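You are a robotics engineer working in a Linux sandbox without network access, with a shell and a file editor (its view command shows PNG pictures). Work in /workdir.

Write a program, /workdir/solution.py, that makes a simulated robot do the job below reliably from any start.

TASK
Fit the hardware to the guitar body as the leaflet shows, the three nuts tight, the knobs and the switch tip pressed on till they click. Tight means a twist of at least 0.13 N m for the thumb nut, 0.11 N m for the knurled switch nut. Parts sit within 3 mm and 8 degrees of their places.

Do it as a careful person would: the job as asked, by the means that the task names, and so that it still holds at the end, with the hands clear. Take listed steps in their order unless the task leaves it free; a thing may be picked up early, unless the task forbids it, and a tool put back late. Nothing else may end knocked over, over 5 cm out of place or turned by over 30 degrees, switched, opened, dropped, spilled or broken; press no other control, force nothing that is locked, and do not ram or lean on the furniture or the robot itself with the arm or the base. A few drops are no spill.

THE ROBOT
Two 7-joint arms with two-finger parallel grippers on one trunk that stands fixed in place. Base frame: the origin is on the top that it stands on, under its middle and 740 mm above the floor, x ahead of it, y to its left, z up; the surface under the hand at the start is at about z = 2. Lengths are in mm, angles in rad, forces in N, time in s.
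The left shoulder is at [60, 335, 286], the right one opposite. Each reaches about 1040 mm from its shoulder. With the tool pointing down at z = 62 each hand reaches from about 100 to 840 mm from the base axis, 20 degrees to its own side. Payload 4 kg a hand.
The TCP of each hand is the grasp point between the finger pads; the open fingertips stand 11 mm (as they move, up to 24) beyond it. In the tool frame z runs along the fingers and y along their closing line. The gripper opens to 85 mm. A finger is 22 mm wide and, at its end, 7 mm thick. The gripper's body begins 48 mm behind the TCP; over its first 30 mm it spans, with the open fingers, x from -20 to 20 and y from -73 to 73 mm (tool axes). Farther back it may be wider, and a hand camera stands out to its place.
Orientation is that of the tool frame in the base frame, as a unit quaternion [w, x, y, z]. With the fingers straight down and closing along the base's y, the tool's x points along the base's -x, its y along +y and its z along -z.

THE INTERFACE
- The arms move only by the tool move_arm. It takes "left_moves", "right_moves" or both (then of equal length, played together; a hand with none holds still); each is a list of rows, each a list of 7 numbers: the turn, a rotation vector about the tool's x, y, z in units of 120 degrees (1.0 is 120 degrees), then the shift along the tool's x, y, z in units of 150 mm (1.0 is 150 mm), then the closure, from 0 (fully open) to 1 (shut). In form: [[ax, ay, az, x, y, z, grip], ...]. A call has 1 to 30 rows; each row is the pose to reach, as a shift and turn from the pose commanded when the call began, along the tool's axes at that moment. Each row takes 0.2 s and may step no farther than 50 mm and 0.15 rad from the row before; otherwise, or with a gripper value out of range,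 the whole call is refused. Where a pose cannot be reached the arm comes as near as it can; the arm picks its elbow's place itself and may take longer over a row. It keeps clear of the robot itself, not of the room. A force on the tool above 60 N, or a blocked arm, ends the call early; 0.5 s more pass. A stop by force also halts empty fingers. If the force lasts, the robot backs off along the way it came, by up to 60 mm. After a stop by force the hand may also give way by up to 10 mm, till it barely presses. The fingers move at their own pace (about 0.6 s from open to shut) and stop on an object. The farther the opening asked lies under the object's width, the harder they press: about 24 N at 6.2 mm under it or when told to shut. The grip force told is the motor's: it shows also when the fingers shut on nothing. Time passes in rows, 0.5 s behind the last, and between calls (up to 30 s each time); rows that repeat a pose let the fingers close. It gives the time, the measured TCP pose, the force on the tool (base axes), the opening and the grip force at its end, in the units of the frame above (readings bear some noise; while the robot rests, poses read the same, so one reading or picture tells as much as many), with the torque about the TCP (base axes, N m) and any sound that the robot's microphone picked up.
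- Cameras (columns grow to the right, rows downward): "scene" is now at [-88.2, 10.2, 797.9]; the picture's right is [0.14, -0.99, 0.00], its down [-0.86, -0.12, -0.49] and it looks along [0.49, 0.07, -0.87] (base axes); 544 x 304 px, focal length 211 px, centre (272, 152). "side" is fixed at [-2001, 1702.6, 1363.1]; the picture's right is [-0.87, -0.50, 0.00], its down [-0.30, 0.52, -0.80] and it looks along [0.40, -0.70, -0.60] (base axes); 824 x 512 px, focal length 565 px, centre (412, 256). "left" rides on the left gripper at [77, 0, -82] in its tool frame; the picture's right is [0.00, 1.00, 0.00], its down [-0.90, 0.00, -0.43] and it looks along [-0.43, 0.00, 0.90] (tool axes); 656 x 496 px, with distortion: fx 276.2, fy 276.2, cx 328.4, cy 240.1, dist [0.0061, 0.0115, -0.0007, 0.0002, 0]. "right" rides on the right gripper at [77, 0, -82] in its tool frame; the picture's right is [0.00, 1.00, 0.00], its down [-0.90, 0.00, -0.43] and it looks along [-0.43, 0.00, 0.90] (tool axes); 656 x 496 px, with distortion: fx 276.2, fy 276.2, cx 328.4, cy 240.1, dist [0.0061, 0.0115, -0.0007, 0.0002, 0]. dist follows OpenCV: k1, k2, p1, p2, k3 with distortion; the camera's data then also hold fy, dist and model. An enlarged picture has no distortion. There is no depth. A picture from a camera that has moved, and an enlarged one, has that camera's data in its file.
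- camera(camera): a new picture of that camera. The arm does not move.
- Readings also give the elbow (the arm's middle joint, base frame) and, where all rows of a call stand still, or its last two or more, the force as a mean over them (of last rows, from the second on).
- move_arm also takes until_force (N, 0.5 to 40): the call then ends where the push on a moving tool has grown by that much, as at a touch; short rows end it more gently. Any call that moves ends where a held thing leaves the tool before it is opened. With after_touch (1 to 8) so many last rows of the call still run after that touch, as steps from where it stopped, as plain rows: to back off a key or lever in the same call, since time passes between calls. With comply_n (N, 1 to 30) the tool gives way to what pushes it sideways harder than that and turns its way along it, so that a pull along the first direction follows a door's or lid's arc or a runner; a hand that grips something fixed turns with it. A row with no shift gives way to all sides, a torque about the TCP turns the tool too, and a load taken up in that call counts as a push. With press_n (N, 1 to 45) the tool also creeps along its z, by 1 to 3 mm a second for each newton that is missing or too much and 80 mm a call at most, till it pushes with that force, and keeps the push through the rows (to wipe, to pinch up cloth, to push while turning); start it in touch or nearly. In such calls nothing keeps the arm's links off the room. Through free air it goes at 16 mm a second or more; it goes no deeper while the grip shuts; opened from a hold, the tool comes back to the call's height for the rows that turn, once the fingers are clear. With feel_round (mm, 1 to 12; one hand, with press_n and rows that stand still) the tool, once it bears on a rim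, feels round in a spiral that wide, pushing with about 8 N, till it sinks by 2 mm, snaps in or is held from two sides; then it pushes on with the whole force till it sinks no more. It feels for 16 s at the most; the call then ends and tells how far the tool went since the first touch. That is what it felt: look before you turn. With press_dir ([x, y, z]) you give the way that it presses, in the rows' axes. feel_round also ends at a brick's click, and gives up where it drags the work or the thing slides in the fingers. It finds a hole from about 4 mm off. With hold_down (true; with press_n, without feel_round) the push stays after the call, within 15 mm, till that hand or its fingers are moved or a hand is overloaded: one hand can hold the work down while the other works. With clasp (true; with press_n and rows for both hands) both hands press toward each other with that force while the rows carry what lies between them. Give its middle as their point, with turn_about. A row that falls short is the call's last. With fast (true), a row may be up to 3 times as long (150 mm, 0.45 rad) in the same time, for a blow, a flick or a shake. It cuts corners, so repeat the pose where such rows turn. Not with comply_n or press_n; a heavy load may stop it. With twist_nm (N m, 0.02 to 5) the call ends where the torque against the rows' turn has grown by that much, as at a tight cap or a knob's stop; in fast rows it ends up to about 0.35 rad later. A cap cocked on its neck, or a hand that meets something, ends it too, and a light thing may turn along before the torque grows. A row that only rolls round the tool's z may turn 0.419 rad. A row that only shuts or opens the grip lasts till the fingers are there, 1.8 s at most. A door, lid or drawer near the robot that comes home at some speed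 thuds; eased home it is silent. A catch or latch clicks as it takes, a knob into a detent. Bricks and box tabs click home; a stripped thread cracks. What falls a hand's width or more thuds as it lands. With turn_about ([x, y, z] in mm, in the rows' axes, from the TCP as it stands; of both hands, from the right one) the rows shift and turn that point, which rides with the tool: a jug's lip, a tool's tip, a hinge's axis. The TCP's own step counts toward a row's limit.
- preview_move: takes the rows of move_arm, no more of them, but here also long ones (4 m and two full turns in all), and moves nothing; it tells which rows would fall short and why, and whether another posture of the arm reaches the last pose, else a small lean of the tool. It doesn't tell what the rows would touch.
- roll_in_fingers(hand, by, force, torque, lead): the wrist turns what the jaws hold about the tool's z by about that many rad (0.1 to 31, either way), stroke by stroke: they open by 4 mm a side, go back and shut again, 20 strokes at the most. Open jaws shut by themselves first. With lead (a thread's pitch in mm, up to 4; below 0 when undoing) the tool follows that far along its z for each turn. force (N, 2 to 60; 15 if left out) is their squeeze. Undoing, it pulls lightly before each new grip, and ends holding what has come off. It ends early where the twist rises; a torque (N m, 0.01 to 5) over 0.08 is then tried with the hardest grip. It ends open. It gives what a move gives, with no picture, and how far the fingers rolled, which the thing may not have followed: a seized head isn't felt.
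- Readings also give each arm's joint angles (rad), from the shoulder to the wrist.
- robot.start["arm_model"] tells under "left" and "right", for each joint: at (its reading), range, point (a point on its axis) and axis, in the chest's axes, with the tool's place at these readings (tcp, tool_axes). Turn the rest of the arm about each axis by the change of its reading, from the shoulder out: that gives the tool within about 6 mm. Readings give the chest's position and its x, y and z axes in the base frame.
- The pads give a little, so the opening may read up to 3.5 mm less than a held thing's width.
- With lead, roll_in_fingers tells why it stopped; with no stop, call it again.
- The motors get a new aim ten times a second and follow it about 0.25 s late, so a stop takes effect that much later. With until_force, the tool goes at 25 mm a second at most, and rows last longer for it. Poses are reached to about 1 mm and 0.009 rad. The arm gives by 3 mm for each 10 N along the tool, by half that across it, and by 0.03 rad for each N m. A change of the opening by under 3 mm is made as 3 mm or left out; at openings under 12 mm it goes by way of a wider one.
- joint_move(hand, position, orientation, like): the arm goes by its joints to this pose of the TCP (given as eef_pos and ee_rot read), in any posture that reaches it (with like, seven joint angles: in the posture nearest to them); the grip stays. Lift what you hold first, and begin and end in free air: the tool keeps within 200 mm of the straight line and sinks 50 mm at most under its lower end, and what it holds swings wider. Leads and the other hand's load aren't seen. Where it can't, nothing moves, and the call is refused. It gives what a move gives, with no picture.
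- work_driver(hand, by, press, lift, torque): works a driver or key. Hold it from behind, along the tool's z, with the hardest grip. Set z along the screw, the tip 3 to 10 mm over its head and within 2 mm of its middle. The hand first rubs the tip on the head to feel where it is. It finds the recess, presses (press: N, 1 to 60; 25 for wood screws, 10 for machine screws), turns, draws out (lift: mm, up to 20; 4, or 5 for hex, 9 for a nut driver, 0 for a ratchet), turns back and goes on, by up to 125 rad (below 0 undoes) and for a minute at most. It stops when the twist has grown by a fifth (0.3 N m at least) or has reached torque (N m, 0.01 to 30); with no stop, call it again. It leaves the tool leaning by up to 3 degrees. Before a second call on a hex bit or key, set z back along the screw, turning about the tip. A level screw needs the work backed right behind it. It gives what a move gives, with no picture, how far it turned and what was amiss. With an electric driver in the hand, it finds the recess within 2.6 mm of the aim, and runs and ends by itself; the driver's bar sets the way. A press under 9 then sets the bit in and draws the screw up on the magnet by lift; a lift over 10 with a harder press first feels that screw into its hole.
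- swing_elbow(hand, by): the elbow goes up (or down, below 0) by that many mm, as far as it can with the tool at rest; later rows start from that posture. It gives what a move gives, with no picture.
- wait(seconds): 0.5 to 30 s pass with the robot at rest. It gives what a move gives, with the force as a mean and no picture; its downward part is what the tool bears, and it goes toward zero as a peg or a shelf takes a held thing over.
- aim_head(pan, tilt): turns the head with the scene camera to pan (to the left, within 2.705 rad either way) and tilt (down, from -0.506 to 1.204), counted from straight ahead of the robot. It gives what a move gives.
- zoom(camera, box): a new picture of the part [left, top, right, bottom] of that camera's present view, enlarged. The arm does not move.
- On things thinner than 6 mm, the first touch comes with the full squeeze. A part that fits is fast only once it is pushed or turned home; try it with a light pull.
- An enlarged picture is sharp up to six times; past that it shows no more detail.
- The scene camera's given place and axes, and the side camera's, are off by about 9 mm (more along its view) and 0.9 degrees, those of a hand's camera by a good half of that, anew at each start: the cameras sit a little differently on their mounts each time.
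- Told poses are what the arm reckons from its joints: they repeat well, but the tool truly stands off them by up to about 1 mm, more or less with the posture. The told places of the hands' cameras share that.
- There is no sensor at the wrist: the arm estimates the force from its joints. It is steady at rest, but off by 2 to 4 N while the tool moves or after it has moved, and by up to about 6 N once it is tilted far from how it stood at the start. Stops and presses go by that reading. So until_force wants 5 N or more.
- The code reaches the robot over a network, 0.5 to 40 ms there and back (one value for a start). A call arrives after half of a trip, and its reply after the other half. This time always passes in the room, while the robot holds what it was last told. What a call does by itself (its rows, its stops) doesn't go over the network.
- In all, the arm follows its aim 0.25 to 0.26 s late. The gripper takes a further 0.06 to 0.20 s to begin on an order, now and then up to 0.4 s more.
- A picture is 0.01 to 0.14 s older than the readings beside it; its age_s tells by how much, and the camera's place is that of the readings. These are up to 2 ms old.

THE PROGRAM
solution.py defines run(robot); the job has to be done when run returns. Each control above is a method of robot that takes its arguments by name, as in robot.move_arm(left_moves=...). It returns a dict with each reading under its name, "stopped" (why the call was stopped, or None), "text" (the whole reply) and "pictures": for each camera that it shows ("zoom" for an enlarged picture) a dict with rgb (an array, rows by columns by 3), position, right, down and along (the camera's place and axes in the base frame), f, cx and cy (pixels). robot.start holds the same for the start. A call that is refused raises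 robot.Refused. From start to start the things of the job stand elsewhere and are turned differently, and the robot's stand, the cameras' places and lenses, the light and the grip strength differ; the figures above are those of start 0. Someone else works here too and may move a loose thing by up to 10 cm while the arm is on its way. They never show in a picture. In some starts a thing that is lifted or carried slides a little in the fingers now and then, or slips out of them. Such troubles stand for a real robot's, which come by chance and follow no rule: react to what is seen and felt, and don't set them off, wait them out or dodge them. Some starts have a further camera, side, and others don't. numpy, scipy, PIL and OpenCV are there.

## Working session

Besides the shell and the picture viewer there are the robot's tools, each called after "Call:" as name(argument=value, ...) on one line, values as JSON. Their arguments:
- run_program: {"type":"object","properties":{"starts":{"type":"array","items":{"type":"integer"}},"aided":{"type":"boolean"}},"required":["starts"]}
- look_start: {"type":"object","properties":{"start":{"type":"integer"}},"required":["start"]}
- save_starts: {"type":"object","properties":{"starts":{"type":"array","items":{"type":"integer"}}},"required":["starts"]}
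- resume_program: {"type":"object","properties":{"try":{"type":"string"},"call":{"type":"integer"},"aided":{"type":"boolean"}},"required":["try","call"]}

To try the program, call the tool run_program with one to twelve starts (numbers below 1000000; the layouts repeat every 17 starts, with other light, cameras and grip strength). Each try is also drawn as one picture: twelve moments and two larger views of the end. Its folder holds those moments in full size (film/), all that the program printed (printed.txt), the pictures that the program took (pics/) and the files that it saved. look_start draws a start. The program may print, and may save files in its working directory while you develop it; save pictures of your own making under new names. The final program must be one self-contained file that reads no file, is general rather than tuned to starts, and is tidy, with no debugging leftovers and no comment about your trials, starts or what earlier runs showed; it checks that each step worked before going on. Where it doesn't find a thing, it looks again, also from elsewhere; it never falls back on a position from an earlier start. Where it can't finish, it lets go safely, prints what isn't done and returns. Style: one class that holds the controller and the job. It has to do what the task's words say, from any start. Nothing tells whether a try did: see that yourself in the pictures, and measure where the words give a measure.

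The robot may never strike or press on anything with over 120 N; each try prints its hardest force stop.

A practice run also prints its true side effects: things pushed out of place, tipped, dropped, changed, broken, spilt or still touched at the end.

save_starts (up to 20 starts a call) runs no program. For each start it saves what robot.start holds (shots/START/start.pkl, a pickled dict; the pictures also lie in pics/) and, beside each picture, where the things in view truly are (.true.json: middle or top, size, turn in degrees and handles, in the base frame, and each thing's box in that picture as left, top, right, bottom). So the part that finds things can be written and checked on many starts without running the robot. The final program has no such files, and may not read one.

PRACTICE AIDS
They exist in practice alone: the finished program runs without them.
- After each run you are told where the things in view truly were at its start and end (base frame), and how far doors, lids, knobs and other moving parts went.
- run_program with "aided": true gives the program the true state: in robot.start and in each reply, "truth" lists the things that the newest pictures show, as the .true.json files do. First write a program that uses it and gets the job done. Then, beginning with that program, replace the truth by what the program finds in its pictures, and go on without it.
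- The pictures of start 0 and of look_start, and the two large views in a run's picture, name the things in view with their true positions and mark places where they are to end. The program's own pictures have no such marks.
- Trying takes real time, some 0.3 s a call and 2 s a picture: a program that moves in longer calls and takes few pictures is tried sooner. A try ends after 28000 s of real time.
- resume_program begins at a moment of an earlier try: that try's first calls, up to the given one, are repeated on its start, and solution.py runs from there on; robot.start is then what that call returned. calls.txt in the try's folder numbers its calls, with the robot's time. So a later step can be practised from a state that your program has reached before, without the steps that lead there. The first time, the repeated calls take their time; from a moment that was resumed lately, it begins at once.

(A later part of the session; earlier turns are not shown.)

```bash
cd /workdir/dev; cat src/10_head.py src/20_util.py src/24_shapes.py src/26_parts.py
```

```text
"""Fits the hardware to the guitar body in the order of the leaflet.

Every part is found by its colour, measured by fitting its outline to
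close-ups from the hand cameras, stood upright if need be, measured again in
the fingers, and set on its place. Lengths are in mm, angles in rad; poses are
4 x 4 matrices in the base frame.
"""
from contextlib import suppress
from itertools import product
from types import SimpleNamespace

import cv2
import numpy as np
from scipy import ndimage
from scipy.spatial import ConvexHull, cKDTree
from scipy.spatial.transform import Rotation

cv2.setNumThreads(1)

HANDS = ("left", "right")
UP = np.array([0.0, 0.0, 1.0])

# The arm, the gripper and the nominal place of the camera on it.
UPPER_ARM, FOREARM, WRIST_TO_TCP = 421.0, 314.0, 309.5
REACH, STEEPEST_ARM, PARKING_BEARING = (258.0, 715.0), 1.45, 1.25
FULL_OPENING = 85.0
PAD_HALF_WIDTH, PAD_LENGTH, PAD_THICKNESS, RUBBER = 11.0, 37.5, 6.6, 1.55
TOOL_DOWN = np.diag([1.0, -1.0, -1.0])
CAMERA_MOUNT = np.array([[0.0, -0.90226, -0.43119, 77.0],
                         [1.0, 0.0, 0.0, 0.0],
                         [0.0, -0.43119, 0.90226, -81.5],
                         [0.0, 0.0, 0.0, 1.0]])
PAD_BOXES = ([108, 200, 548, 496], [120, 260, 310, 404], [346, 260, 536, 404], [230, 255, 426, 403])
HEAD_POLE = np.array([-20.0, 0.0, 0.0])

# The maps of the bench: their lower corner, their extent, and the cell of the colour maps.
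MAP_CORNER, MAP_EXTENT, MAP_CELL = np.array([-300, -1400]), (1300, 2800), 2
MAP_SHAPE = (MAP_EXTENT[0] // MAP_CELL, MAP_EXTENT[1] // MAP_CELL)

# Distances along a line of sight at which it is tested, and the contrast per pixel of a faint edge.
SIGHT_STEPS = np.array([0.5, 1.2, 2.2, 3.6, 5.5, 8, 11, 15, 19, 24])
FAINT_EDGE = 0.018

# The colours that parts have, and the three tones and the warmth of wood in neutral light.
PART_COLOURS, PLAIN_WOOD = ("dark", "pale", "gold"), (0.1, 0.25, 0.33, 0.15)

# The shares of a part's edges that pictures must bear out for it to be perhaps, probably and surely there.
PERHAPS, PROBABLY, SURELY = 0.35, 0.45, 0.53

# Travel: the longest steps of a route in polar terms, and the height kept over things.
ROUTE_STEP, ROUTE_ROOM = np.array([0.06, 38.0, 38.0, 0.09, 0.09, 0.12]), 20.0

# The lines of sight, in the tool frame, that clear the fingers.
SIGHT_LINES = np.array([[toward, aside, 1.0] for toward in (-0.03, -0.22, -0.42) for aside in (-0.3, 0.0, 0.3)])

# Handling: the room kept under the fingers, their gaps beside a part (with what each costs), and the forces used.
FINGER_ROOM, HAND_ROOM = 0.6, 6.0
GRIP_GAPS, RELEASE_GAP = ((6.0, 0.0), (3.2, 1.2), (1.8, 3.0)), 3.5
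TOUCH_FORCE, SEATING_FORCE, LIFTING_FORCE, CLICK_FORCE = 8.0, 10.0, 14.0, 32.0
ARM_GIVE = 0.3
THREAD_PITCH = 1.0
ATTEMPTS = 16


def turn(vector):
    """Rotation matrices from rotation vectors."""
    return Rotation.from_rotvec(vector).as_matrix()


def headings(count):
    """Rotations that divide a full turn about the vertical evenly."""
    return turn(np.arange(count)[:, None] * 2 * np.pi / count * UP)


def rotvec(matrix):
    return Rotation.from_matrix(matrix[..., :3, :3]).as_rotvec()


def winding(poses):
    """Rotation vectors of a series of poses that grow on past half a turn instead of flipping over."""
    vectors = [np.zeros(3)]
    for vector in rotvec(poses):
        choices = vector + 2 * np.pi * np.array([[0], [1], [-1]]) * unit(vector)
        vectors.append(choices[np.linalg.norm(choices - vectors[-1], axis=1).argmin()])
    return np.array(vectors[1:])


def frame(rotation=np.eye(3), origin=(0.0, 0.0, 0.0)):
    """Poses from rotations and origins; either may be a stack."""
    rotation, origin = np.asarray(rotation, float), np.asarray(origin, float)
    pose = np.zeros(np.broadcast_shapes(rotation.shape[:-2], origin.shape[:-1]) + (4, 4))
    pose[..., :3, :3], pose[..., :3, 3], pose[..., 3, 3] = rotation, origin, 1.0
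    return pose


def shifted(pose, shift):
    return frame(pose[..., :3, :3], pose[..., :3, 3] + shift)


def carry(pose, points):
    """Points given in the frame of a pose, in the frame that holds the pose."""
    return np.asarray(points, float) @ pose[:3, :3].T + pose[:3, 3]


def within(pose, points):
    """The reverse of carry."""
    return (np.asarray(points, float) - pose[:3, 3]) @ pose[:3, :3]


def unit(vector):
    return vector / (np.linalg.norm(vector, axis=-1, keepdims=True) + 1e-12)


def angle_between(one, other):
    return np.arctan2(np.linalg.norm(np.cross(one, other), axis=-1), np.sum(one * other, -1))


def swing(start, goal):
    """The rotation vector of the shortest turn from one direction to another."""
    return unit(np.cross(start, goal) + [1e-9, 0, 0]) * angle_between(start, goal)[..., None]


def squared(pose):
    """A pose turned about its own z till its y is level."""
    axis = pose[:3, 2]
    return frame(turn(swing(UP, axis)) @ turn(np.arctan2(axis[1], axis[0]) * UP), pose[:3, 3])


def wrap(angle):
    return (angle + np.pi) % (2 * np.pi) - np.pi


def ramp(values, low, high):
    return np.clip((values - low) / (high - low), 0, 1)


def grid(*axes):
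    """All combinations of the values on the axes, one in each row."""
    return np.stack(np.meshgrid(*axes, indexing="ij"), -1).reshape(-1, len(axes)).astype(float)


def fingertip(opening):
    """How far the fingertips stand beyond the TCP at this opening."""
    return np.sqrt(57.5 ** 2 - (opening / 2 - 5.7) ** 2) - 32.7


def finger_points(width, gap):
    """Points in the tool frame on fingers that close to a width from a gap on each side."""
    half, tip = width / 2 + gap, fingertip(width)
    pad = grid(np.linspace(-11, 11, 7), np.linspace(width / 2 + 1.5, half + PAD_THICKNESS, 4), tip - np.array([0, 6, 16]))
    back = grid([-7, 0, 7], [half + 10, half + 14], tip - np.array([7, 26]))
    knuckle = grid([-14, 0, 14], half + np.array([0, 10, 20, 30]), [tip - 40])
    finger = np.vstack([pad, back, knuckle])
    return np.vstack([finger, finger * [1, -1, 1]])


def hand_points(opening):
    """Points in the tool frame on the links of the fingers, the camera and the wrist."""
    link = grid([-19, 0, 19], np.array([0.3, 0.65, 1.0]) * (opening * 0.3 + 50), [-38, -62])
    camera = grid([68, 84, 101], [-17, 0, 17], [-84, -114])
    rear = grid([-57, -40], [-25, 0, 25], [-79, -118])
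    module = grid([55, 82], [-47, -16, 16, 47], [-142, -168])
    angle, height = grid(np.arange(10) * np.pi / 5, [-95, -130, -170, -215, -260, -310, -350]).T
    wrist = np.c_[45 * np.cos(angle), 45 * np.sin(angle), height]
    return np.vstack([link, link * [1, -1, 1], camera, rear, module, wrist])


def tilt_of(poses):
    """The angle by which tool poses lean from straight down."""
    return np.arccos(np.clip(-poses[..., 2, 2], -1, 1))


def way_out(poses):
    """The steepest way up that lies in the plane of the pads."""
    return unit(UP - poses[..., 2:3, 1] * poses[..., :3, 1])


def lathe(profile, core=(0.0, 0.0), at=(0.0, 0.0)):
    """A profile of (radius, height) corners, swept round a rectangle with these half sides.

    A profile that runs upward bounds material, one that runs downward bounds a hole.
    """
    return np.array(profile, float).reshape(-1, 2), np.array(core, float), np.array(at, float)


def rim(radius, height, core, at, spacing):
    """Points and steps along a rectangle that is grown by a radius."""
    count = max(1, int(np.ceil(radius * np.pi / 2 / min(spacing, 0.5 * radius + 1e-9))))
    angles = np.r_[np.arange(4)[:, None] + np.linspace(0, 1, count + 1)] * np.pi / 2
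    centres = at + core * np.array([[1, 1], [-1, 1], [-1, -1], [1, -1]])
    corners = (centres[:, None] + radius * np.stack([np.cos(angles), np.sin(angles)], -1)).reshape(-1, 2)
    corners = np.c_[corners, np.full(len(corners), height)]
    return dashes(corners, np.roll(corners, -1, 0), spacing)


def dashes(starts, ends, spacing):
    """The middles and the steps of short pieces of straight lines."""
    starts, ends = np.asarray(starts, float), np.asarray(ends, float)
    counts = np.ceil(np.linalg.norm(ends - starts, axis=1) / spacing - 0.05).astype(int)
    line = np.repeat(np.arange(len(starts)), counts)
    piece = np.arange(len(line)) - np.repeat(np.cumsum(counts) - counts, counts) + 0.5
    steps = (ends - starts)[line] / counts[line, None]
    return starts[line] + piece[:, None] * steps, steps


def joined(pieces):
    return tuple(np.concatenate(column) for column in zip(*pieces))


def shape(lathes, marks=(), spacing=1.2):
    """A solid with its sharp rims; marks are flat details that hide nothing."""
    rims, walls = [], []
    for profile, core, at in [*lathes, *marks]:
        heading = np.arctan2(*np.diff(profile, axis=0).T)
        sharp = np.r_[True, np.abs(wrap(np.diff(heading))) > 0.17, True][:len(profile)]
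        corners = np.unique(profile[sharp & (profile[:, 0] > 0)], axis=0)
        rims += [rim(radius, height, core, at, spacing) for radius, height in corners]
    for profile, core, at in lathes:
        walls += [[*at, *core, *low, *high] for low, high in zip(profile, profile[1:]) if low[1] != high[1]]
    return SimpleNamespace(rims=joined(rims), walls=np.array(walls).reshape(-1, 8), spacing=spacing)


def inside(solid, points, depth=0.1):
    """Which of the points lie in the material of a solid."""
    x, y, z = np.moveaxis(np.asarray(points, np.float32), -1, 0)
    winding, radii = np.zeros(x.shape, np.int8), {}
    for *base, r0, z0, r1, z1 in solid.walls.tolist():
        at_x, at_y, half_x, half_y = key = tuple(base)
        if key not in radii:
            radii[key] = np.hypot(np.maximum(np.abs(x - at_x) - half_x, 0), np.maximum(np.abs(y - at_y) - half_y, 0))
        sign = 1 if z1 > z0 else -1
        bound = r0 - sign * depth + (r1 - r0) / (z1 - z0) * (z - z0)
        winding += np.int8(sign) * ((z >= min(z0, z1)) & (z < max(z0, z1)) & (radii[key] < bound))
    return winding > 0


def edges_seen(solid, eye, tolerance=0.3):
    """Points and steps along the rims and the contours of a solid that an eye in its frame sees.

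    Edges that the eye sees within the tolerance of one another share their length.
    """
    walls = solid.walls[(solid.walls[:, 7] > solid.walls[:, 5]) & (solid.walls[:, 4] > 0)]
    at, core, (r0, z0, r1, z1) = walls[:, :2], walls[:, 2:4], walls[:, 4:].T
    offset = eye[:2] - at
    sides = []
    for side in (-1, 1):
        corner = np.zeros_like(at)
        for _ in range(2):
            away = offset - corner
            cosine = (r0 + (r1 - r0) / (z1 - z0) * (eye[2] - z0)) / (np.hypot(*away.T) + 1e-9)
            angle = np.arctan2(away[:, 1], away[:, 0]) + side * np.arccos(np.clip(cosine, -1, 1))
            normal = np.c_[np.cos(angle), np.sin(angle)]
            corner = core * np.sign(normal)
        ends = [np.c_[at + corner + radius[:, None] * normal, height][np.abs(cosine) < 1]
                for radius, height in ((r0, z0), (r1, z1))]
        sides.append(dashes(*ends, solid.spacing))
    points, steps = joined([solid.rims, *sides])
    seen = ~hidden(solid, points, eye)
    points, steps = points[seen], steps[seen]
    across = np.linalg.svd(eye[None])[2][1:].T
    scale = (eye @ eye / ((eye - points) @ eye))[:, None]
    along = (steps + points * (steps @ eye / (eye @ eye))[:, None]) @ across
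    return points, steps / crowding(scale * points @ across, along, 1.5 * solid.spacing, tolerance)[:, None]


def crowding(places, steps, reach, tolerance):
    """How many plane edges run together at each of their points."""
    length, along = np.linalg.norm(steps, axis=1), unit(steps)
    one, other = cKDTree(places).query_pairs(np.hypot(reach, 2 * tolerance), output_type="ndarray").T
    gap = places[one] - places[other]
    lengthwise = np.abs((gap * along[one]).sum(1))
    across = np.abs(gap[:, 0] * along[one, 1] - gap[:, 1] * along[one, 0])
    share = np.maximum(0, 1 - lengthwise / reach) * np.maximum(0, 1 - across / (2 * tolerance))
    share *= (along[one] * along[other]).sum(1) ** 4
    total = length + np.bincount(one, share * length[other], len(places))
    return np.maximum(1, (total + np.bincount(other, share * length[one], len(places))) / reach)


def hidden(solid, points, eye):
    return inside(solid, points + SIGHT_STEPS[:, None, None] * unit(eye - points)).any(0)


def faces(axis, width, low, high, shunned=np.zeros((0, 3))):
    """Every way to grip a pair of faces that lie a width apart along an axis.

    Low and high are the corners of the patch midway between the faces that the pads should cover;
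    the shunned points stand out from the faces, and the pads must keep off them.
    The grips are poses of the tool in the part's frame, each with a cost for how poorly it holds.
    """
    closing, low, high = np.eye(3)[axis], np.array(low, float), np.array(high, float)
    patch = grid(*(np.linspace(start, end, 9 if end > start else 1) for start, end in zip(low, high)))
    span, tip = np.min((high - low)[high > low]), fingertip(width)
    along = -UP if axis < 2 else np.eye(3)[0]
    sign, angle, aside, depth = grid([1] if axis < 2 else [1, -1], np.radians(np.arange(-180, 180, 10)),
                                     [0, -4, 4, -7.5, 7.5, -9.5, 9.5],
                                     np.arange(-7, 14.1, 1.0 if span < 10 else 1.5)).T
    axes = turn(angle[:, None] * closing) @ np.stack(
        np.broadcast_arrays(sign[:, None] * np.cross(closing, along), sign[:, None] * closing, along), -1)
    origins = (low + high) / 2 - aside[:, None] * axes[:, :, 0] - (tip - depth)[:, None] * axes[:, :, 2]
    x, _, z = np.moveaxis((patch - origins[:, None]) @ axes, -1, 0)
    share = np.minimum(ramp(PAD_HALF_WIDTH - np.abs(x), 1.5, 2.5), ramp(tip - z, -0.5, 1.5)).mean(1)
    cost = 2 * (1 - share) + 0.7 * np.maximum(0, min(6, span) - share * span) + 0.06 * np.abs(aside)
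    cost += 0.04 * np.abs(depth - span / 2 - 1.5) + (axis != 1) * 0.05 * abs(low[1] + high[1])
    x, _, z = np.moveaxis((shunned - origins[:, None]) @ axes, -1, 0)
    keep = (share * span >= min(2.8, 0.8 * span)) & ((np.abs(x) > PAD_HALF_WIDTH + 1) | (z > tip + 1)).all(1)
    return SimpleNamespace(axis=axis, width=width, grips=frame(axes, origins)[keep], cost=cost[keep])


def kind(name, colour, count, size, lathes, marks=(), *, holds, lean):
    """A kind of part. Its frame lies in the middle of its underside, with y along its long side.

    Holds are the faces by which it is gripped; lean is the angle from which it still settles upright.
    """
    solid = shape(lathes, marks, spacing=0.9 + max(size) / 80)
    cell = 1.0 if max(size) < 40 else 2.0
    axes = [np.linspace(low + 0.15, low + side - 0.15, int(side / cell) + 1)
            for low, side in zip((-size[0] / 2, -size[1] / 2, 0), size)]
    cloud = grid(*axes)
    filled = inside(solid, cloud, 0).reshape([len(axis) for axis in axes])
    skin = cloud[(filled & ~ndimage.binary_erosion(filled)).ravel()]
    is_round = size[0] == size[1]
    spins = frame(headings(24 if is_round else 2))
    return SimpleNamespace(name=name, colour=colour, count=count, size=np.array(size, float), solid=solid, skin=skin,
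                           hull=skin[ConvexHull(skin).vertices], cell=cell, round=is_round, spins=spins,
                           middle=size[2] / 2 * UP, radius=max(size) / 2, holds=holds, lean=lean, sketches={})


def girth(width, low, high):
    return faces(1, width, (0, 0, low), (0, 0, high))


def ends(height, radius):
    return faces(2, height, (-radius, -radius, height / 2), (radius, radius, height / 2))


def flanks(width, height):
    return faces(0, width, (0, -8, 0), (0, 8, height))


def bar(width, height, top, half_top):
    """The holds of a long part: across its flanks or from top to bottom, in the middle or toward an end."""
    return [hold for y in (0, -26, 26) for hold in (
        faces(0, width, (0, y - 8, 0), (0, y + 8, height)),
        faces(2, top, (-half_top, y - 8, top / 2), (half_top, y + 8, top / 2)))]


STRINGS = np.arange(6) - 2.5
KNOB = [lathe([(3.2, 12), (3.2, 1), (4.2, 0), (10.9, 0), (10.9, 12.5), (10.5, 15.7), (7.2, 18)])]
KNOB_HOLDS = [girth(21.8, 0, 13), ends(18, 6)]
HUMBUCKER = kind("humbucker", "dark", 2, (38, 70, 26), [lathe([(1, 0), (1, 23.6)], (17.9, 33.9))],
                 [lathe([(2.5, 26)], at=at) for at in grid([-9.4, 9.4], 10 * STRINGS)],
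                 holds=[flanks(38, 23.6), faces(1, 70, (-8, 0, 0), (8, 0, 23.6)), ends(26, 9)], lean=0.5)
PICKUP_RING = kind("pickup ring", "pale", 2, (47, 90, 8),
                   [lathe([(3.1, 0), (3.1, 8)], (20.4, 41.9)), lathe([(0.2, 8), (0.2, 0)], (19.35, 35.35))],
                   holds=[flanks(47, 8), faces(0, 4, (21.5, -8, 0), (21.5, 8, 8)),
                          faces(1, 9.5, (-8, 40.2, 0), (8, 40.2, 8))], lean=0.5)
SWITCH_RING = kind("switch ring", "pale", 1, (34, 34, 2), [lathe([(6.7, 2), (6.7, 0), (17, 0), (17, 2)])],
                   holds=[girth(34, -2, 2)], lean=0.5)
POST = kind("bridge post", "pale", 2, (18, 18, 32),
            [lathe([(4, 0), (4, 16), (8.9, 16), (8.5, 21.6), (2, 21.6), (2, 31)])],
            holds=[girth(17.6, 16, 21.6), ends(32, 2)], lean=0.02)
TAILPIECE = kind("tailpiece", "pale", 1, (20, 102, 14),
                 [lathe([(7, 0), (7, 14)], (3, 44)), *(lathe([(3.4, 14), (3.4, 0)], at=(0, y)) for y in (-41, 41))],
                 [lathe([(0.1, 14.1)], (8, 0.65), (0, y)) for y in 10.4 * STRINGS],
                 holds=bar(20, 14, 14, 9), lean=0.76)
BRIDGE = kind("bridge", "pale", 1, (14, 88, 15),
              [lathe([(5, 0), (5, 11)], (2, 39)), *(lathe([(2.4, 11), (2.4, 0)], at=(0, y)) for y in (-37, 37)),
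               *(lathe([(0.4, 11), (0.4, 15)], (1.6, 3.6), (0, y)) for y in 10.4 * STRINGS)],
              holds=[*bar(14, 11, 15, 2), faces(2, 11, (3.3, -8, 5.5), (7, 8, 5.5), grid([2], range(-30, 31, 2), [5.5]))],
              lean=0.76)
SWITCH_NUT = kind("knurled switch nut", "pale", 1, (19, 19, 8),
                  [lathe([(6.1, 7.8), (6.1, 0.8), (6.9, 0), (9.4, 0.3), (9.2, 7.5)])],
                  holds=[girth(18.6, 0, 7.8), ends(8, 8)], lean=0.65)
THUMB_NUT = kind("thumb nut", "gold", 2, (18, 18, 12),
                 [lathe([(3.2, 9), (3.2, 0.7), (3.9, 0), (8.9, 0), (8.9, 9), (8.1, 10.6), (5.6, 12)])],
                 holds=[girth(17.8, 0, 9), ends(12, 5)], lean=0.55)
SWITCH_TIP = kind("switch tip", "gold", 1, (12, 12, 17),
                  [lathe([(2.3, 10), (2.3, 0.8), (3.1, 0), (5.7, 0), (5.7, 11.9), (5.1, 15), (2.3, 17)])],
                  holds=[girth(11.4, 0, 12), ends(17, 2)], lean=0.15)
CREAM_KNOB = kind("cream tone knob", "pale", 2, (22, 22, 18), KNOB, holds=KNOB_HOLDS, lean=0.35)
BLACK_KNOB = kind("black volume knob", "dark", 2, (22, 22, 18), KNOB, holds=KNOB_HOLDS, lean=0.35)
KINDS = (HUMBUCKER, PICKUP_RING, TAILPIECE, BRIDGE, SWITCH_RING, CREAM_KNOB, BLACK_KNOB, POST, SWITCH_NUT,
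         THUMB_NUT, SWITCH_TIP)

# The body. Its frame lies on its top, in the middle of the rear cavity, with x toward the neck.
BODY_HEIGHT = 45.0
BODY_OUTLINE = np.array([
    (-190, 0), (-188, -42), (-179, -84), (-165, -117), (-140, -137), (-107, -149), (-80, -151), (-44, -144),
    (7, -120), (49, -109), (85, -115), (118, -122), (160, -119), (185, -105), (191, -90), (184, -75), (160, -65),
    (159, -47), (173, -31), (173, 31), (169, 45), (179, 67), (214, 79), (224, 97), (213, 117), (172, 127),
    (127, 126), (76, 115), (34, 122), (-11, 144), (-74, 154), (-110, 149), (-146, 127), (-171, 96), (-187, 54)])
BODY_OUTLINE = np.c_[BODY_OUTLINE, np.zeros(len(BODY_OUTLINE))]
CAVITIES, BUSHINGS, STUDS, SWITCH = [(0, 0), (98, 0)], [(-44, -37), (-44, 37)], [(-90, -41), (-90, 41)], [(136, 92)]
OUTER_POTS, INNER_POTS = [(-74, -130), (-140, -108)], [(-42, -92), (-102, -86)]
SOCKETS = [(solid, frame(origin=[x, y, 0])) for solid, spots in (
    (shape([], [lathe([(0.2, 0)], (19.4, 35.4))], 2.0), CAVITIES),
    (shape([], [lathe([(4.1, 0)]), lathe([(6.5, 0)])]), BUSHINGS),
    (shape([lathe([(2.95, 1), (2.95, 21)])]), STUDS),
    (shape([lathe([(6, 0), (6, 8.4), (2, 8.4), (2, 25.5)])]), SWITCH),
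    (shape([lathe([(3, 2), (3, 13.5)])]), OUTER_POTS + INNER_POTS)) for x, y in spots]


def places(kind, spots, seat, entry, drop, twist=0.0, clicks=False):
    """Places on the body, with the heights of a part's underside when it is home and when it first meets the place.

    Drop is how far above home the fingers may have to stop; twist is the torque that a nut is tightened with.
    """
    return [SimpleNamespace(kind=kind, home=frame(origin=[x, y, seat]), depth=entry - seat, drop=drop, twist=twist,
                            clicks=clicks) for x, y in spots]


STEPS = [*places(HUMBUCKER, CAVITIES, -14, 0, drop=6),
         *places(PICKUP_RING, CAVITIES, 0, 8, drop=2.5),
         *places(SWITCH_RING, SWITCH, 0, 9, drop=6),
         *places(POST, BUSHINGS, -13.6, 2, drop=7),
         *places(TAILPIECE, [(-90, 0)], 0, 22, drop=5),
         *places(BRIDGE, [(-44, 0)], 8, 18, drop=4),
         *places(SWITCH_NUT, SWITCH, 2, 9, drop=-1, twist=0.17),
         *places(THUMB_NUT, STUDS, 14, 22, drop=-1, twist=0.19),
         *places(SWITCH_TIP, SWITCH, 13.5, 26, drop=5, clicks=True),
         *places(CREAM_KNOB, OUTER_POTS, 2.5, 14.5, drop=4.5, clicks=True),
         *places(BLACK_KNOB, INNER_POTS, 2.5, 14.5, drop=4.5, clicks=True)]

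# The boards, and the leaflet with its frame in the middle of its front foot and x toward the wall.
BOARD_SIZE = np.array([300, 144, 18])
BOARD = shape([lathe([(1, 0), (1, BOARD_SIZE[2])], BOARD_SIZE[:2] / 2 - 1)], spacing=5)
BOARD_CORNERS = np.array([(1, 1, 0), (-1, 1, 0), (-1, -1, 0), (1, -1, 0)]) * (BOARD_SIZE / 2 + 0.5)
PEG_SHOULDER, PEG_HEIGHT = 25.5, 36.0
LEAFLET_HALF_WIDTH, LEAFLET_HALF_DEPTH, LEAFLET_HEIGHT = 210, 95, 265
WALL_DISTANCE, WORK_HALF_WIDTH, CLUTTER_HEIGHT = 190, 505, 115


def pad_edges(opening):
    """The edges of the finger pads that a hand's camera sees, in the tool frame."""
    half, tip = opening / 2 + 0.1, fingertip(opening)
    near, far, rear = PAD_HALF_WIDTH - 0.3, -PAD_HALF_WIDTH - 0.3, tip - PAD_LENGTH
    lines = np.array([[(near, half + PAD_THICKNESS, rear + 1), (near, half + PAD_THICKNESS, tip - 4)],
                      [(near, half + RUBBER, rear), (near, half + RUBBER, tip - 4)],
                      [(near, half + RUBBER, rear), (near, half + PAD_THICKNESS - 0.5, rear)],
                      [(far, half, rear), (far, half, tip - 5)],
                      [(far + 5, half, tip), (near - 5, half, tip)]])
    lines = np.vstack([lines, lines * [1, -1, 1]])
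    return dashes(lines[:, 0], lines[:, 1], 1.0)
```

```bash
cd /workdir/dev; cat src/28_edges.py src/29a_colours.py src/29b_pose.py
```

```text
def project(view, points):
    """The pixels of points in a view, and the pixels per mm there."""
    seen = within(view.eye, points)
    scale = view.focal / np.maximum(seen[..., 2], 1.0)
    return seen[..., :2] * scale[..., None] + view.centre, scale


def on_level(view, pixels, height):
    """The points at a height that a view shows at these pixels."""
    pixels = np.asarray(pixels, float)
    rays = np.concatenate([(pixels - view.centre) / view.focal, np.ones(pixels.shape[:-1] + (1,))], -1)
    rays = rays @ view.eye[:3, :3].T
    return view.eye[:3, 3] + rays * (height - view.eye[2, 3]) / np.minimum(rays[..., 2:], -0.02)


def tones(rgb):
    """Brightness, redness and yellowness on a scale on which shade is a mere offset."""
    levels = np.arange(256, dtype=np.float32)
    red, green, blue = np.moveaxis(0.65 * np.log((levels + 14) / (310 - levels))[rgb], -1, 0)
    return cv2.GaussianBlur(np.dstack([(red + green + blue) / 3, red - green, green - blue]), (0, 0), 0.9)


def view_of(shot):
    """A picture with its camera's data, prepared for measuring."""
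    axes = Rotation.from_matrix(np.c_[shot["right"], shot["down"], shot["along"]]).as_matrix()
    shades = tones(shot["rgb"])
    return SimpleNamespace(rgb=shot["rgb"], tones=shades, soft=cv2.GaussianBlur(shades, (0, 0), 2), focal=shot["f"],
                           centre=np.array([shot["cx"], shot["cy"]]) - 0.5, eye=frame(axes, shot["position"]), woods=[])


def sample(image, pixels):
    pixels = np.asarray(pixels, np.float32)
    values = cv2.remap(image, pixels.reshape(len(pixels), -1, 2), None, cv2.INTER_LINEAR,
                       borderMode=cv2.BORDER_REPLICATE)
    return values.reshape(pixels.shape[:-1] + image.shape[2:])


def trace(view, pose, edges):
    """The edges of a posed thing in a view: points, pixels, normals, pixels per mm and lengths in mm."""
    points, steps = edges(view, pose)
    points = carry(pose, points)
    pixels, scale = project(view, points)
    along = project(view, points + steps @ pose[:3, :3].T)[0] - pixels
    keep = ((pixels > 3) & (pixels < np.array(view.rgb.shape[1::-1]) - 4)).all(1)
    along, scale = along[keep], scale[keep]
    return points[keep], pixels[keep], unit(along)[:, ::-1] * [1, -1], scale, np.linalg.norm(along, axis=1) / scale


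def nearest_edges(view, pixels, normals, reach):
    """How far along each normal the likeliest edge lies, and how clear it is, from 0 to 1."""
    stride = max(0.5, reach.max() / 12)
    offsets = np.arange(-np.ceil(1.5 * reach.max() / stride) - 2, np.ceil(1.5 * reach.max() / stride) + 3) * stride
    image = view.tones if stride < 1.5 else view.soft
    line = pixels[:, None] + offsets[:, None] * normals[:, None]
    aside = 1.5 * max(1.0, stride) * normals[:, None, ::-1] * [1, -1]
    left, middle, right = (sample(image, line + side * aside) for side in (-1, 0, 1))
    profile = (left + middle + right) / 3
    across = np.linalg.norm(profile[:, 2:] - profile[:, :-2], axis=2) / (2 * stride)
    lengthwise = np.linalg.norm(right - left, axis=2)[:, 1:-1] / (3 * max(1.0, stride))
    clear = across ** 2 / (across ** 2 + (2.5 * lengthwise) ** 2 + FAINT_EDGE ** 2)
    peak = (across[:, 1:-1] >= across[:, 2:]) & (across[:, 1:-1] > across[:, :-2])
    merit = peak * (clear * across ** 0.4)[:, 1:-1] * np.exp(-0.5 * (offsets[2:-2] / (0.7 * reach[:, None])) ** 2)
    rows, best = np.arange(len(pixels)), merit.argmax(1) + 1
    before, top, after = (across[rows, best + step] for step in (-1, 0, 1))
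    fine = np.clip(0.5 * (before - after) / np.minimum(before - 2 * top + after, -1e-9), -0.5, 0.5)
    return offsets[1:-1][best] + fine * stride, clear[rows, best] * (merit.max(1) > 0)


def edge_support(views, pose, edges, tolerance=0.3):
    """The length of a posed thing's edges that the views bear out, and their whole length, per view."""
    found = whole = 0.0
    for view in views:
        _, pixels, normals, scale, length = trace(view, pose, edges)
        if len(pixels):
            slack = np.hypot(tolerance * scale, 0.5)
            miss, clear = nearest_edges(view, pixels, normals, 1.5 * slack)
            found += length @ (clear * np.exp(-0.5 * (miss / slack) ** 2))
            whole += length.sum()
    return found / max(len(views), 1), whole / max(len(views), 1)


def fit(views, pose, edges, pivot, spread, reaches):
    """Moves a pose till the thing's edges lie on those in the views.

    The spread tells how far it may shift along and turn about the base axes through the pivot;
    the edges are sought within each of the reaches in turn.
    """
    moved, stiffness = np.zeros(6), np.diag(1 / np.asarray(spread, float) ** 2)
    for reach in reaches:
        centre, rows = carry(pose, pivot), []
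        for view in views:
            points, pixels, normals, scale, length = trace(view, pose, edges)
            if len(pixels):
                miss, clear = nearest_edges(view, pixels, normals, np.maximum(reach * scale, 1.2))
                slope = np.c_[normals, -(normals * (pixels - view.centre)).sum(1) / view.focal] @ view.eye[:3, :3].T
                noise = np.hypot(0.35 * reach, 0.3 / scale)
                rows.append((np.c_[slope, np.cross(points - centre, slope)] / noise[:, None],
                             miss / scale / noise, clear * length / 4))
        if not rows:
            break
        slopes, misses, weights = joined(rows)
        step = np.zeros(6)
        for width in (3.0, 1.5, 1.0):
            weighted = slopes.T * weights / (1 + ((misses - slopes @ step) / width) ** 2)
            step = np.linalg.solve(weighted @ slopes + stiffness, weighted @ misses - stiffness @ moved)
        moved += step
        pose = frame(turn(step[3:]), centre + step[:3]) @ shifted(pose, -centre)
    return pose


def edge_maps(view, slack):
    """For eight directions, how clear an edge lies within some pixels of each cell, and the cells' size."""
    size = max(1.0, slack / 1.5)
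    image = cv2.resize(view.tones, None, fx=1 / np.sqrt(size), fy=1 / np.sqrt(size), interpolation=cv2.INTER_AREA)
    dx, dy = (cv2.Sobel(image, -1, *order) / (8 * np.sqrt(size)) for order in ((1, 0), (0, 1)))
    xx, xy, yy = (cv2.blur((one * other).sum(2), (3, 3)) for one, other in ((dx, dx), (dx, dy), (dy, dy)))
    maps = []
    for angle in np.arange(8) * np.pi / 8:
        across = xx * np.cos(angle) ** 2 + xy * np.sin(2 * angle) + yy * np.sin(angle) ** 2
        clear = across / (across + 4 * np.abs(xx + yy - across) + (2 * FAINT_EDGE) ** 2)
        clear = cv2.dilate(clear, cv2.getStructuringElement(cv2.MORPH_ELLIPSE, (2 * int(slack / np.sqrt(size) / 2) + 1,) * 2))
        clear = cv2.resize(clear, None, fx=1 / np.sqrt(size), fy=1 / np.sqrt(size), interpolation=cv2.INTER_AREA)
        maps.append(cv2.GaussianBlur(clear, (0, 0), 0.7))
    return np.array(maps, np.float32), size


def search(views, poses, shifts, edges, pivot, tolerance):
    """Gives each pose the shift at which it matches the views' edges best; the best come first."""
    merit = np.zeros((len(poses), len(shifts)), np.float32)
    centre = np.mean([carry(pose, pivot) for pose in poses], 0)
    for view in views:
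        origin, scale = project(view, centre)
        maps, size = edge_maps(view, tolerance * scale)
        moves = np.rint((project(view, centre + shifts)[0] - origin) / size).astype(int)
        border = np.abs(moves).max() + 2
        maps = np.pad(maps - 0.22, ((0, 0), (border, border), (border, border)))
        moves = (moves @ [1, maps.shape[2]]).astype(np.int32)
        for row, pose in enumerate(poses):
            _, pixels, normals, _, length = trace(view, pose, edges)
            column, line = ((pixels + 0.5) / size + border).astype(int).T
            layer = np.rint(np.arctan2(normals[:, 1], normals[:, 0]) / np.pi * 8).astype(int) % 8
            cells = np.ravel_multi_index((layer, line, column), maps.shape).astype(np.int32)
            merit[row] += length.astype(np.float32) @ maps.take(cells[:, None] + moves)
    return shifted(np.asarray(poses), shifts[merit.argmax(1)])[np.argsort(-merit.max(1))]


def disc(radius):
    return cv2.getStructuringElement(cv2.MORPH_ELLIPSE, (2 * int(radius) + 1,) * 2)


def warmth_of(view):
    levels = cv2.GaussianBlur(view.rgb + np.float32(5), (0, 0), 0.9)
    return np.log(levels[..., 0] / levels[..., 1])


def wood_of(view, least):
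    """The three tones and the warmth of the wood in a view, if it fills at least this share of it."""
    light, red, yellow = np.moveaxis(view.tones, -1, 0)
    wooden = (red > 0.08) & (yellow > 0.12) & (yellow < 2.6 * red) & (light > -0.8)
    if wooden.mean() < least:
        return None
    wooden &= yellow > np.percentile(yellow[wooden], 85) - 0.15
    return (*np.median(view.tones[wooden], 0), np.percentile(warmth_of(view)[wooden], 35))


def colours(view):
    """How far each pixel is of each colour, judged against the wood in the view and in its camera's surveys."""
    (light, red, yellow), warmth = np.moveaxis(view.tones, -1, 0), warmth_of(view)
    usual = np.median(view.woods or [PLAIN_WOOD], 0)
    *wood, warm = wood_of(view, 0.15) or usual
    if view.woods:
        warm = np.clip(warm, usual[3] - 0.03, usual[3] + 0.02)
    teal, dark, grey = ramp(-red, 0.2, 0.4), ramp(wood[0] - light, 0.7, 1.1), ramp(warm - warmth, 0.035, 0.085)
    return {"teal": teal,
            "dark": dark * ramp(-red, -0.75 * wood[1], -0.45 * wood[1]),
            "pale": grey * (1 - dark) * (1 - teal),
            "gold": ramp(np.hypot(yellow - wood[2], np.maximum(red - wood[1], 0)), 0.14, 0.32) * (yellow > wood[2]),
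            "brown": ramp(warmth - warm, 0.025, 0.06),
            "paper": grey * ramp(light - wood[0], -0.35, -0.1)}


def islands(view, scale):
    """The pixels on sharp edges, and those of the small things that they enclose; scale is in pixels per mm."""
    slope = np.sqrt(sum((cv2.Sobel(view.tones, -1, *order) ** 2).sum(2) for order in ((1, 0), (0, 1)))) / 8
    sharp = cv2.dilate((slope > 0.03).astype(np.uint8), disc(1))
    _, labels, boxes, _ = cv2.connectedComponentsWithStats(1 - sharp, connectivity=4)
    enclosed = np.hypot(boxes[:, 2], boxes[:, 3]) < 115 * scale
    enclosed[np.r_[labels[0], labels[-1], labels[:, 0], labels[:, -1]]] = False
    enclosed[0] = True
    return sharp, cv2.morphologyEx(enclosed[labels].astype(np.float32), cv2.MORPH_OPEN, disc(4.5 * scale + 1))


def cells(points, size=1):
    """The rows and columns at these points in a map of the bench with cells of that size."""
    index = np.rint((np.asarray(points)[..., :2] - MAP_CORNER) / size).astype(int)
    return tuple(np.clip(index[..., axis], 0, MAP_EXTENT[axis] // size - 1) for axis in (0, 1))


def heights_over(heights, poses, points):
    """The heights of some points of the tool over a height map, in a row for each of its poses."""
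    poses = poses.astype(np.float32)
    placed = np.swapaxes(poses[:, :3, :3] @ points.T.astype(np.float32) + poses[:, :3, 3:], 1, 2)
    return placed[..., 2] - heights[cells(placed)]


def height_over(heights, poses, points):
    """The least of those heights for each pose."""
    chunks = np.array_split(poses, 1 + len(poses) // 500)
    return np.concatenate([heights_over(heights, chunk, points).min(1) for chunk in chunks]).astype(float)


def map_places():
    """The points on the bench under the cells of a colour map."""
    axes = [corner + MAP_CELL * np.arange(count) for corner, count in zip(MAP_CORNER, MAP_SHAPE)]
    return grid(*axes, [0]).reshape(*MAP_SHAPE, 3)


def area(corners, size=1):
    """The cells of a map that lie within a polygon."""
    mask = np.zeros(np.array(MAP_EXTENT) // size, np.uint8)
    polygon = np.rint(16 * (np.asarray(corners)[:, 1::-1] - MAP_CORNER[::-1]) / size).astype(np.int32)
    return cv2.fillPoly(mask, [polygon], 1, shift=4) > 0


def covered(points, margin):
    """The cells of a colour map that lie within a margin of some points."""
    mask = np.zeros(MAP_SHAPE, bool)
    mask[cells(points, MAP_CELL)] = True
    return grown(mask, margin / MAP_CELL)


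def grown(mask, radius):
    return cv2.distanceTransform((~mask).astype(np.uint8), cv2.DIST_L2, 3) <= radius


def chart(views, levels):
    """Maps of the bench from above at these levels: one for each colour, and one of sharp edges."""
    places = map_places() + np.asarray(levels)[..., None] * UP
    maps, total = {}, np.full(MAP_SHAPE, 1e-3, np.float32)
    for view in views:
        size = np.array(view.rgb.shape[1::-1])
        rows, columns = cells(on_level(view, grid([0, size[0]], [0, size[1]]), 0.0), MAP_CELL)
        window = np.s_[rows.min():rows.max() + 1, columns.min():columns.max() + 1]
        pixels, _ = project(view, places[window])
        steep = -unit(places[window] - view.eye[:3, 3])[..., 2]
        weight = ramp(np.minimum(pixels, size - pixels).min(-1), 2, 30) * steep ** 6
        layers = colours(view)
        layers["sharp"], island = islands(view, view.focal / view.eye[2, 3])
        layers["foreign"] = np.max([layers[name] for name in ("teal", "dark", "pale")], 0)
        for name, layer in layers.items():
            layer = (layer * island if name in PART_COLOURS else layer).astype(np.float32)
            maps.setdefault(name, np.zeros(MAP_SHAPE, np.float32))[window] += weight * sample(layer, pixels)
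        total[window] += weight
    return {"seen": total > 0.01, **{name: layer / total for name, layer in maps.items()}}


def best_match(layer, footprint, yaws, margin, allowed):
    """Where a footprint of points stands out most on a map from its margin: the contrast and the pose."""
    half = int((np.linalg.norm(footprint[:, :2], axis=1).max() + margin) / MAP_CELL) + 2
    left, top, width, height = cv2.boundingRect(allowed.astype(np.uint8))
    window = np.s_[max(top - half, 0):top + height + half, max(left - half, 0):left + width + half]
    best = (0.0, None)
    for yaw in yaws if allowed.any() else ():
        inner = np.zeros((2 * half + 1,) * 2, np.uint8)
        inner[tuple(np.rint(footprint[:, :2] @ turn(yaw * UP)[:2, :2].T / MAP_CELL).astype(int).T + half)] = 1
        inner = cv2.morphologyEx(inner, cv2.MORPH_CLOSE, disc(1))
        outer = cv2.dilate(inner, disc(margin / MAP_CELL)) - cv2.dilate(inner, disc(1))
        contrast = cv2.filter2D(layer[window], -1, inner / inner.sum() - outer / outer.sum()) * allowed[window]
        _, value, _, (column, row) = cv2.minMaxLoc(contrast)
        if value > best[0]:
            place = MAP_CORNER + MAP_CELL * np.array([row + window[0].start, column + window[1].start])
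            best = (value, frame(turn(yaw * UP), [*place, 0]))
    return best


def part_edges(kind):
    return lambda view, pose: edges_seen(kind.solid, within(pose, view.eye[:3, 3]))


def part_sketch(kind, tolerance):
    """Like part_edges, but rougher and remembered from one search to the next."""
    def edges(view, pose):
        key = tuple(np.rint(9 * unit(within(pose, view.eye[:3, 3]) - kind.middle)))
        if key not in kind.sketches:
            points, steps = edges_seen(kind.solid, 180 * unit(np.array(key)) + kind.middle, tolerance / 2)
            kind.sketches[key] = points[::2], 2 * steps[::2]
        return kind.sketches[key]
    return edges


def attitudes(kind):
    """The ways in which a part may stand, lean or lie."""
    if kind.round:
        angles = [(yaw, tilt, 0) for tilt in range(0, 181, 15)
                  for yaw in np.linspace(0, 360, max(1, round(24 * np.sin(np.radians(tilt)))), endpoint=False)]
    else:
        leans = [(0, 0, 180), (14, 0, 360), (28, 0, 360), (0, 22, 360), (15, 22, 360), (-15, 22, 360)]
        if kind is not PICKUP_RING:
            leans += [(0, 90, 360), (14, 90, 360), (-14, 90, 360), (0, 180, 180), (14, 180, 360)]
        angles = [(yaw, pitch, roll) for pitch, roll, span in leans for yaw in range(0, span, 6)]
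    return Rotation.from_euler("ZXY", angles, degrees=True).as_matrix()


def judge(views, kind, pose):
    """A sighting of a part at a pose: how well the views bear it out."""
    found, whole = edge_support(views, pose, part_edges(kind))
    return SimpleNamespace(kind=kind, pose=pose, merit=found - 0.3 * whole, share=found / (whole + 1e-6))


def likeliest(sightings):
    return max(sightings, key=lambda sighting: sighting.merit)


def refit(views, kind, pose, spread, reaches):
    return judge(views, kind, fit(views, pose, part_edges(kind), kind.middle, spread, reaches))


def find_pose(views, kind, point, floors, doubt):
    """The sighting of a part that rests on one of the floors within the doubt of a point."""
    tolerance = 0.6 + kind.size.max() / 45
    axes = attitudes(kind)
    origins = np.c_[(point - axes @ kind.middle)[:, :2], -(axes[:, 2] @ kind.skin.T).min(1)]
    shifts = grid(*[np.arange(-doubt, doubt + 0.1, tolerance)] * 2, [0])
    reaches, sightings = [1.4 * tolerance, 0.8 * tolerance, 0.5 * tolerance, 0.4], []
    for floor in floors:
        poses = search(views, frame(axes, origins + floor * UP), shifts, part_sketch(kind, tolerance), kind.middle,
                       tolerance)
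        unlike = [pose for pose in poses[3:40] if pose[:3, 2] @ poses[0][:3, 2] < 0.5]
        sightings += [refit(views, kind, pose, [5, 5, 3, 0.2, 0.2, 0.2], reaches) for pose in [*poses[:3], *unlike[:2]]]
    return likeliest(sightings)


def find_in_fingers(view, kind, pose, downs):
    """The sighting of a held part in the tool frame; it can only have slid and turned in the plane of the pads.

    One picture tells little of its distance, so that is chosen to agree with a slide along the given ways down.
    """
    reaches, middle = [1.5, 0.9, 0.5, 0.3, 0.25], carry(pose, kind.middle)
    unmoved = refit([view], kind, pose, [0.6, 0.2, 1.2, 0.01, 0.03, 0.006], reaches)
    ray = unit((middle - view.eye[:3, 3]) * [1, 0, 1])
    angle, depth = grid(np.radians(np.arange(-24, 25, 4)), np.arange(-4, 13, 2.5)).T
    poses = frame(turn(angle[:, None] * [0, 1, 0]), middle + depth[:, None] * ray) @ shifted(pose, -middle)
    shifts = np.arange(-12, 12.1, 0.6)[:, None] * np.cross(ray, [0, 1, 0])
    slid = likeliest([refit([view], kind, guess, [2, 0.2, 4, 0.01, 0.1, 0.006], reaches)
                      for guess in search([view], poses, shifts, part_edges(kind), kind.middle, 0.6)[:4]])
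    seen = slid if slid.share > unmoved.share + 0.08 else unmoved
    moved = carry(seen.pose, kind.middle) - middle
    slide = 2 * max(0, np.linalg.norm(np.cross(moved, ray)) - 0.8)
    weights = np.linalg.solve(0.2 * np.eye(3) + slide ** 2 * downs.T @ downs / len(downs), ray)
    seen.pose = shifted(seen.pose, -ray * (weights @ moved) / (weights @ ray + 0.45))
    return seen


def has_colour(views, kind, pose):
    """Tells whether a thing has the colour of a kind; it is dark if any view shows it so, since glare makes pale."""
    shares = []
    for view in views:
        mask = np.zeros(view.rgb.shape[:2], np.uint8)
        pixels, scale = project(view, carry(pose, kind.skin))
        columns, rows = np.clip(np.rint(pixels), 0, np.array(mask.shape[::-1]) - 1).astype(int).T
        mask[rows, columns] = 1
        mask = cv2.morphologyEx(mask, cv2.MORPH_CLOSE, disc(kind.cell * scale.mean() + 1)) > 0
        layers = colours(view)
        shares.append([layers[name][mask].mean() for name in ("dark", kind.colour)])
    dark, own = np.transpose(shares)
    return kind.colour == "dark" if dark.max() > 0.45 else own.mean() > 0.45


def body_edges(done, centre, radius):
    """The edges of the sockets and of the fitted parts within a radius of a point of the body."""
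    parts = [(step.kind.solid, step.home) for step in done]
    near = [(solid, place) for solid, place in SOCKETS + parts if np.hypot(*(place[:2, 3] - centre[:2])) < radius + 45]
    known = {}

    def edges(view, pose):
        if id(view) not in known:
            eye, pieces = within(pose, view.eye[:3, 3]), []
            for solid, place in near:
                points, steps = edges_seen(solid, within(place, eye))
                points = carry(place, points)
                keep = (points[:, 2] > -0.1) & (np.hypot(*(points - centre)[:, :2].T) < radius)
                for other, home in near:
                    if home is not place:
                        keep[keep] &= ~hidden(other, within(home, points[keep]), within(home, eye))
                pieces.append((points[keep], steps[keep]))
            known[id(view)] = joined(pieces)
        return known[id(view)]
    return edges


def board_edges(view, pose):
    return edges_seen(BOARD, within(pose, view.eye[:3, 3]))


def outline_points(corners):
    """Points 2 mm apart that fill an outline."""
    points = grid(*(np.arange(low, high, 2.0) for low, high in zip(corners.min(0)[:2], corners.max(0)[:2])), [0])
    return points[area(corners + [400, 0, 0])[cells(points + [400, 0, 0])]]


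def rests(kind, width, grips):
    """The best way to set a part down from each grip: its cost, and the tool's pose over the origin of a floor.

    Upright is best, even from a lean; else the part is laid on its side, a step toward standing it up.
    With a finger under it, a part has to stand on the whole edge of its underside, or it tumbles off the pad.
    """
    wristward = unit(-grips[:, :3, 2] * (1 - (not kind.round) * np.abs(grips[:, 2:3, 1]) * [0, 1, 0]))
    flank = unit(wristward * [1, 1 if kind.round else 0, 0])
    points = np.vstack([finger_points(width, 1), hand_points(width + 2 * RELEASE_GAP)])
    spare = np.where(points[:, 2] < -30, HAND_ROOM, FINGER_ROOM) + 0.3
    costs, poses = [], []
    lengthwise = 0 if kind.round else 0.45 * unit(wristward * [1, 1, 0])[:, 1] ** 2
    for up, stage, limit in ((UP, 0, kind.lean + lengthwise), (flank, 9, 0.15), (-UP, 18, 0.15)):
        toward = swing(np.broadcast_to(up, wristward.shape), wristward)
        for share in (0, 0.5, 0.75, 1):
            lean = np.minimum(share * limit, np.linalg.norm(toward, axis=1))
            upward = (turn(unit(toward) * lean[:, None]) @ np.asarray(up)[..., None])[..., 0]
            parts = frame(turn(swing(upward, UP)))
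            tools = parts @ grips
            lowest = (parts[:, 2, :3] @ kind.hull.T).min(1)
            drop = np.maximum(0, lowest - (tools[:, 2, :3] @ points.T - spare).min(1) - tools[:, 2, 3])
            cost = stage + 2 * (lean / limit) ** 2 + (0.3 + 4 * np.abs(tools[:, 2, 1])) * drop + tilt_of(tools) ** 2
            costs.append(np.where(drop < 2 + 12 * kind.lean, cost, np.inf))
            poses.append(shifted(tools, (drop - lowest)[:, None] * UP))
    best = np.argmin(costs, 0), np.arange(len(grips))
    return np.array(costs)[best], np.array(poses)[best]
```

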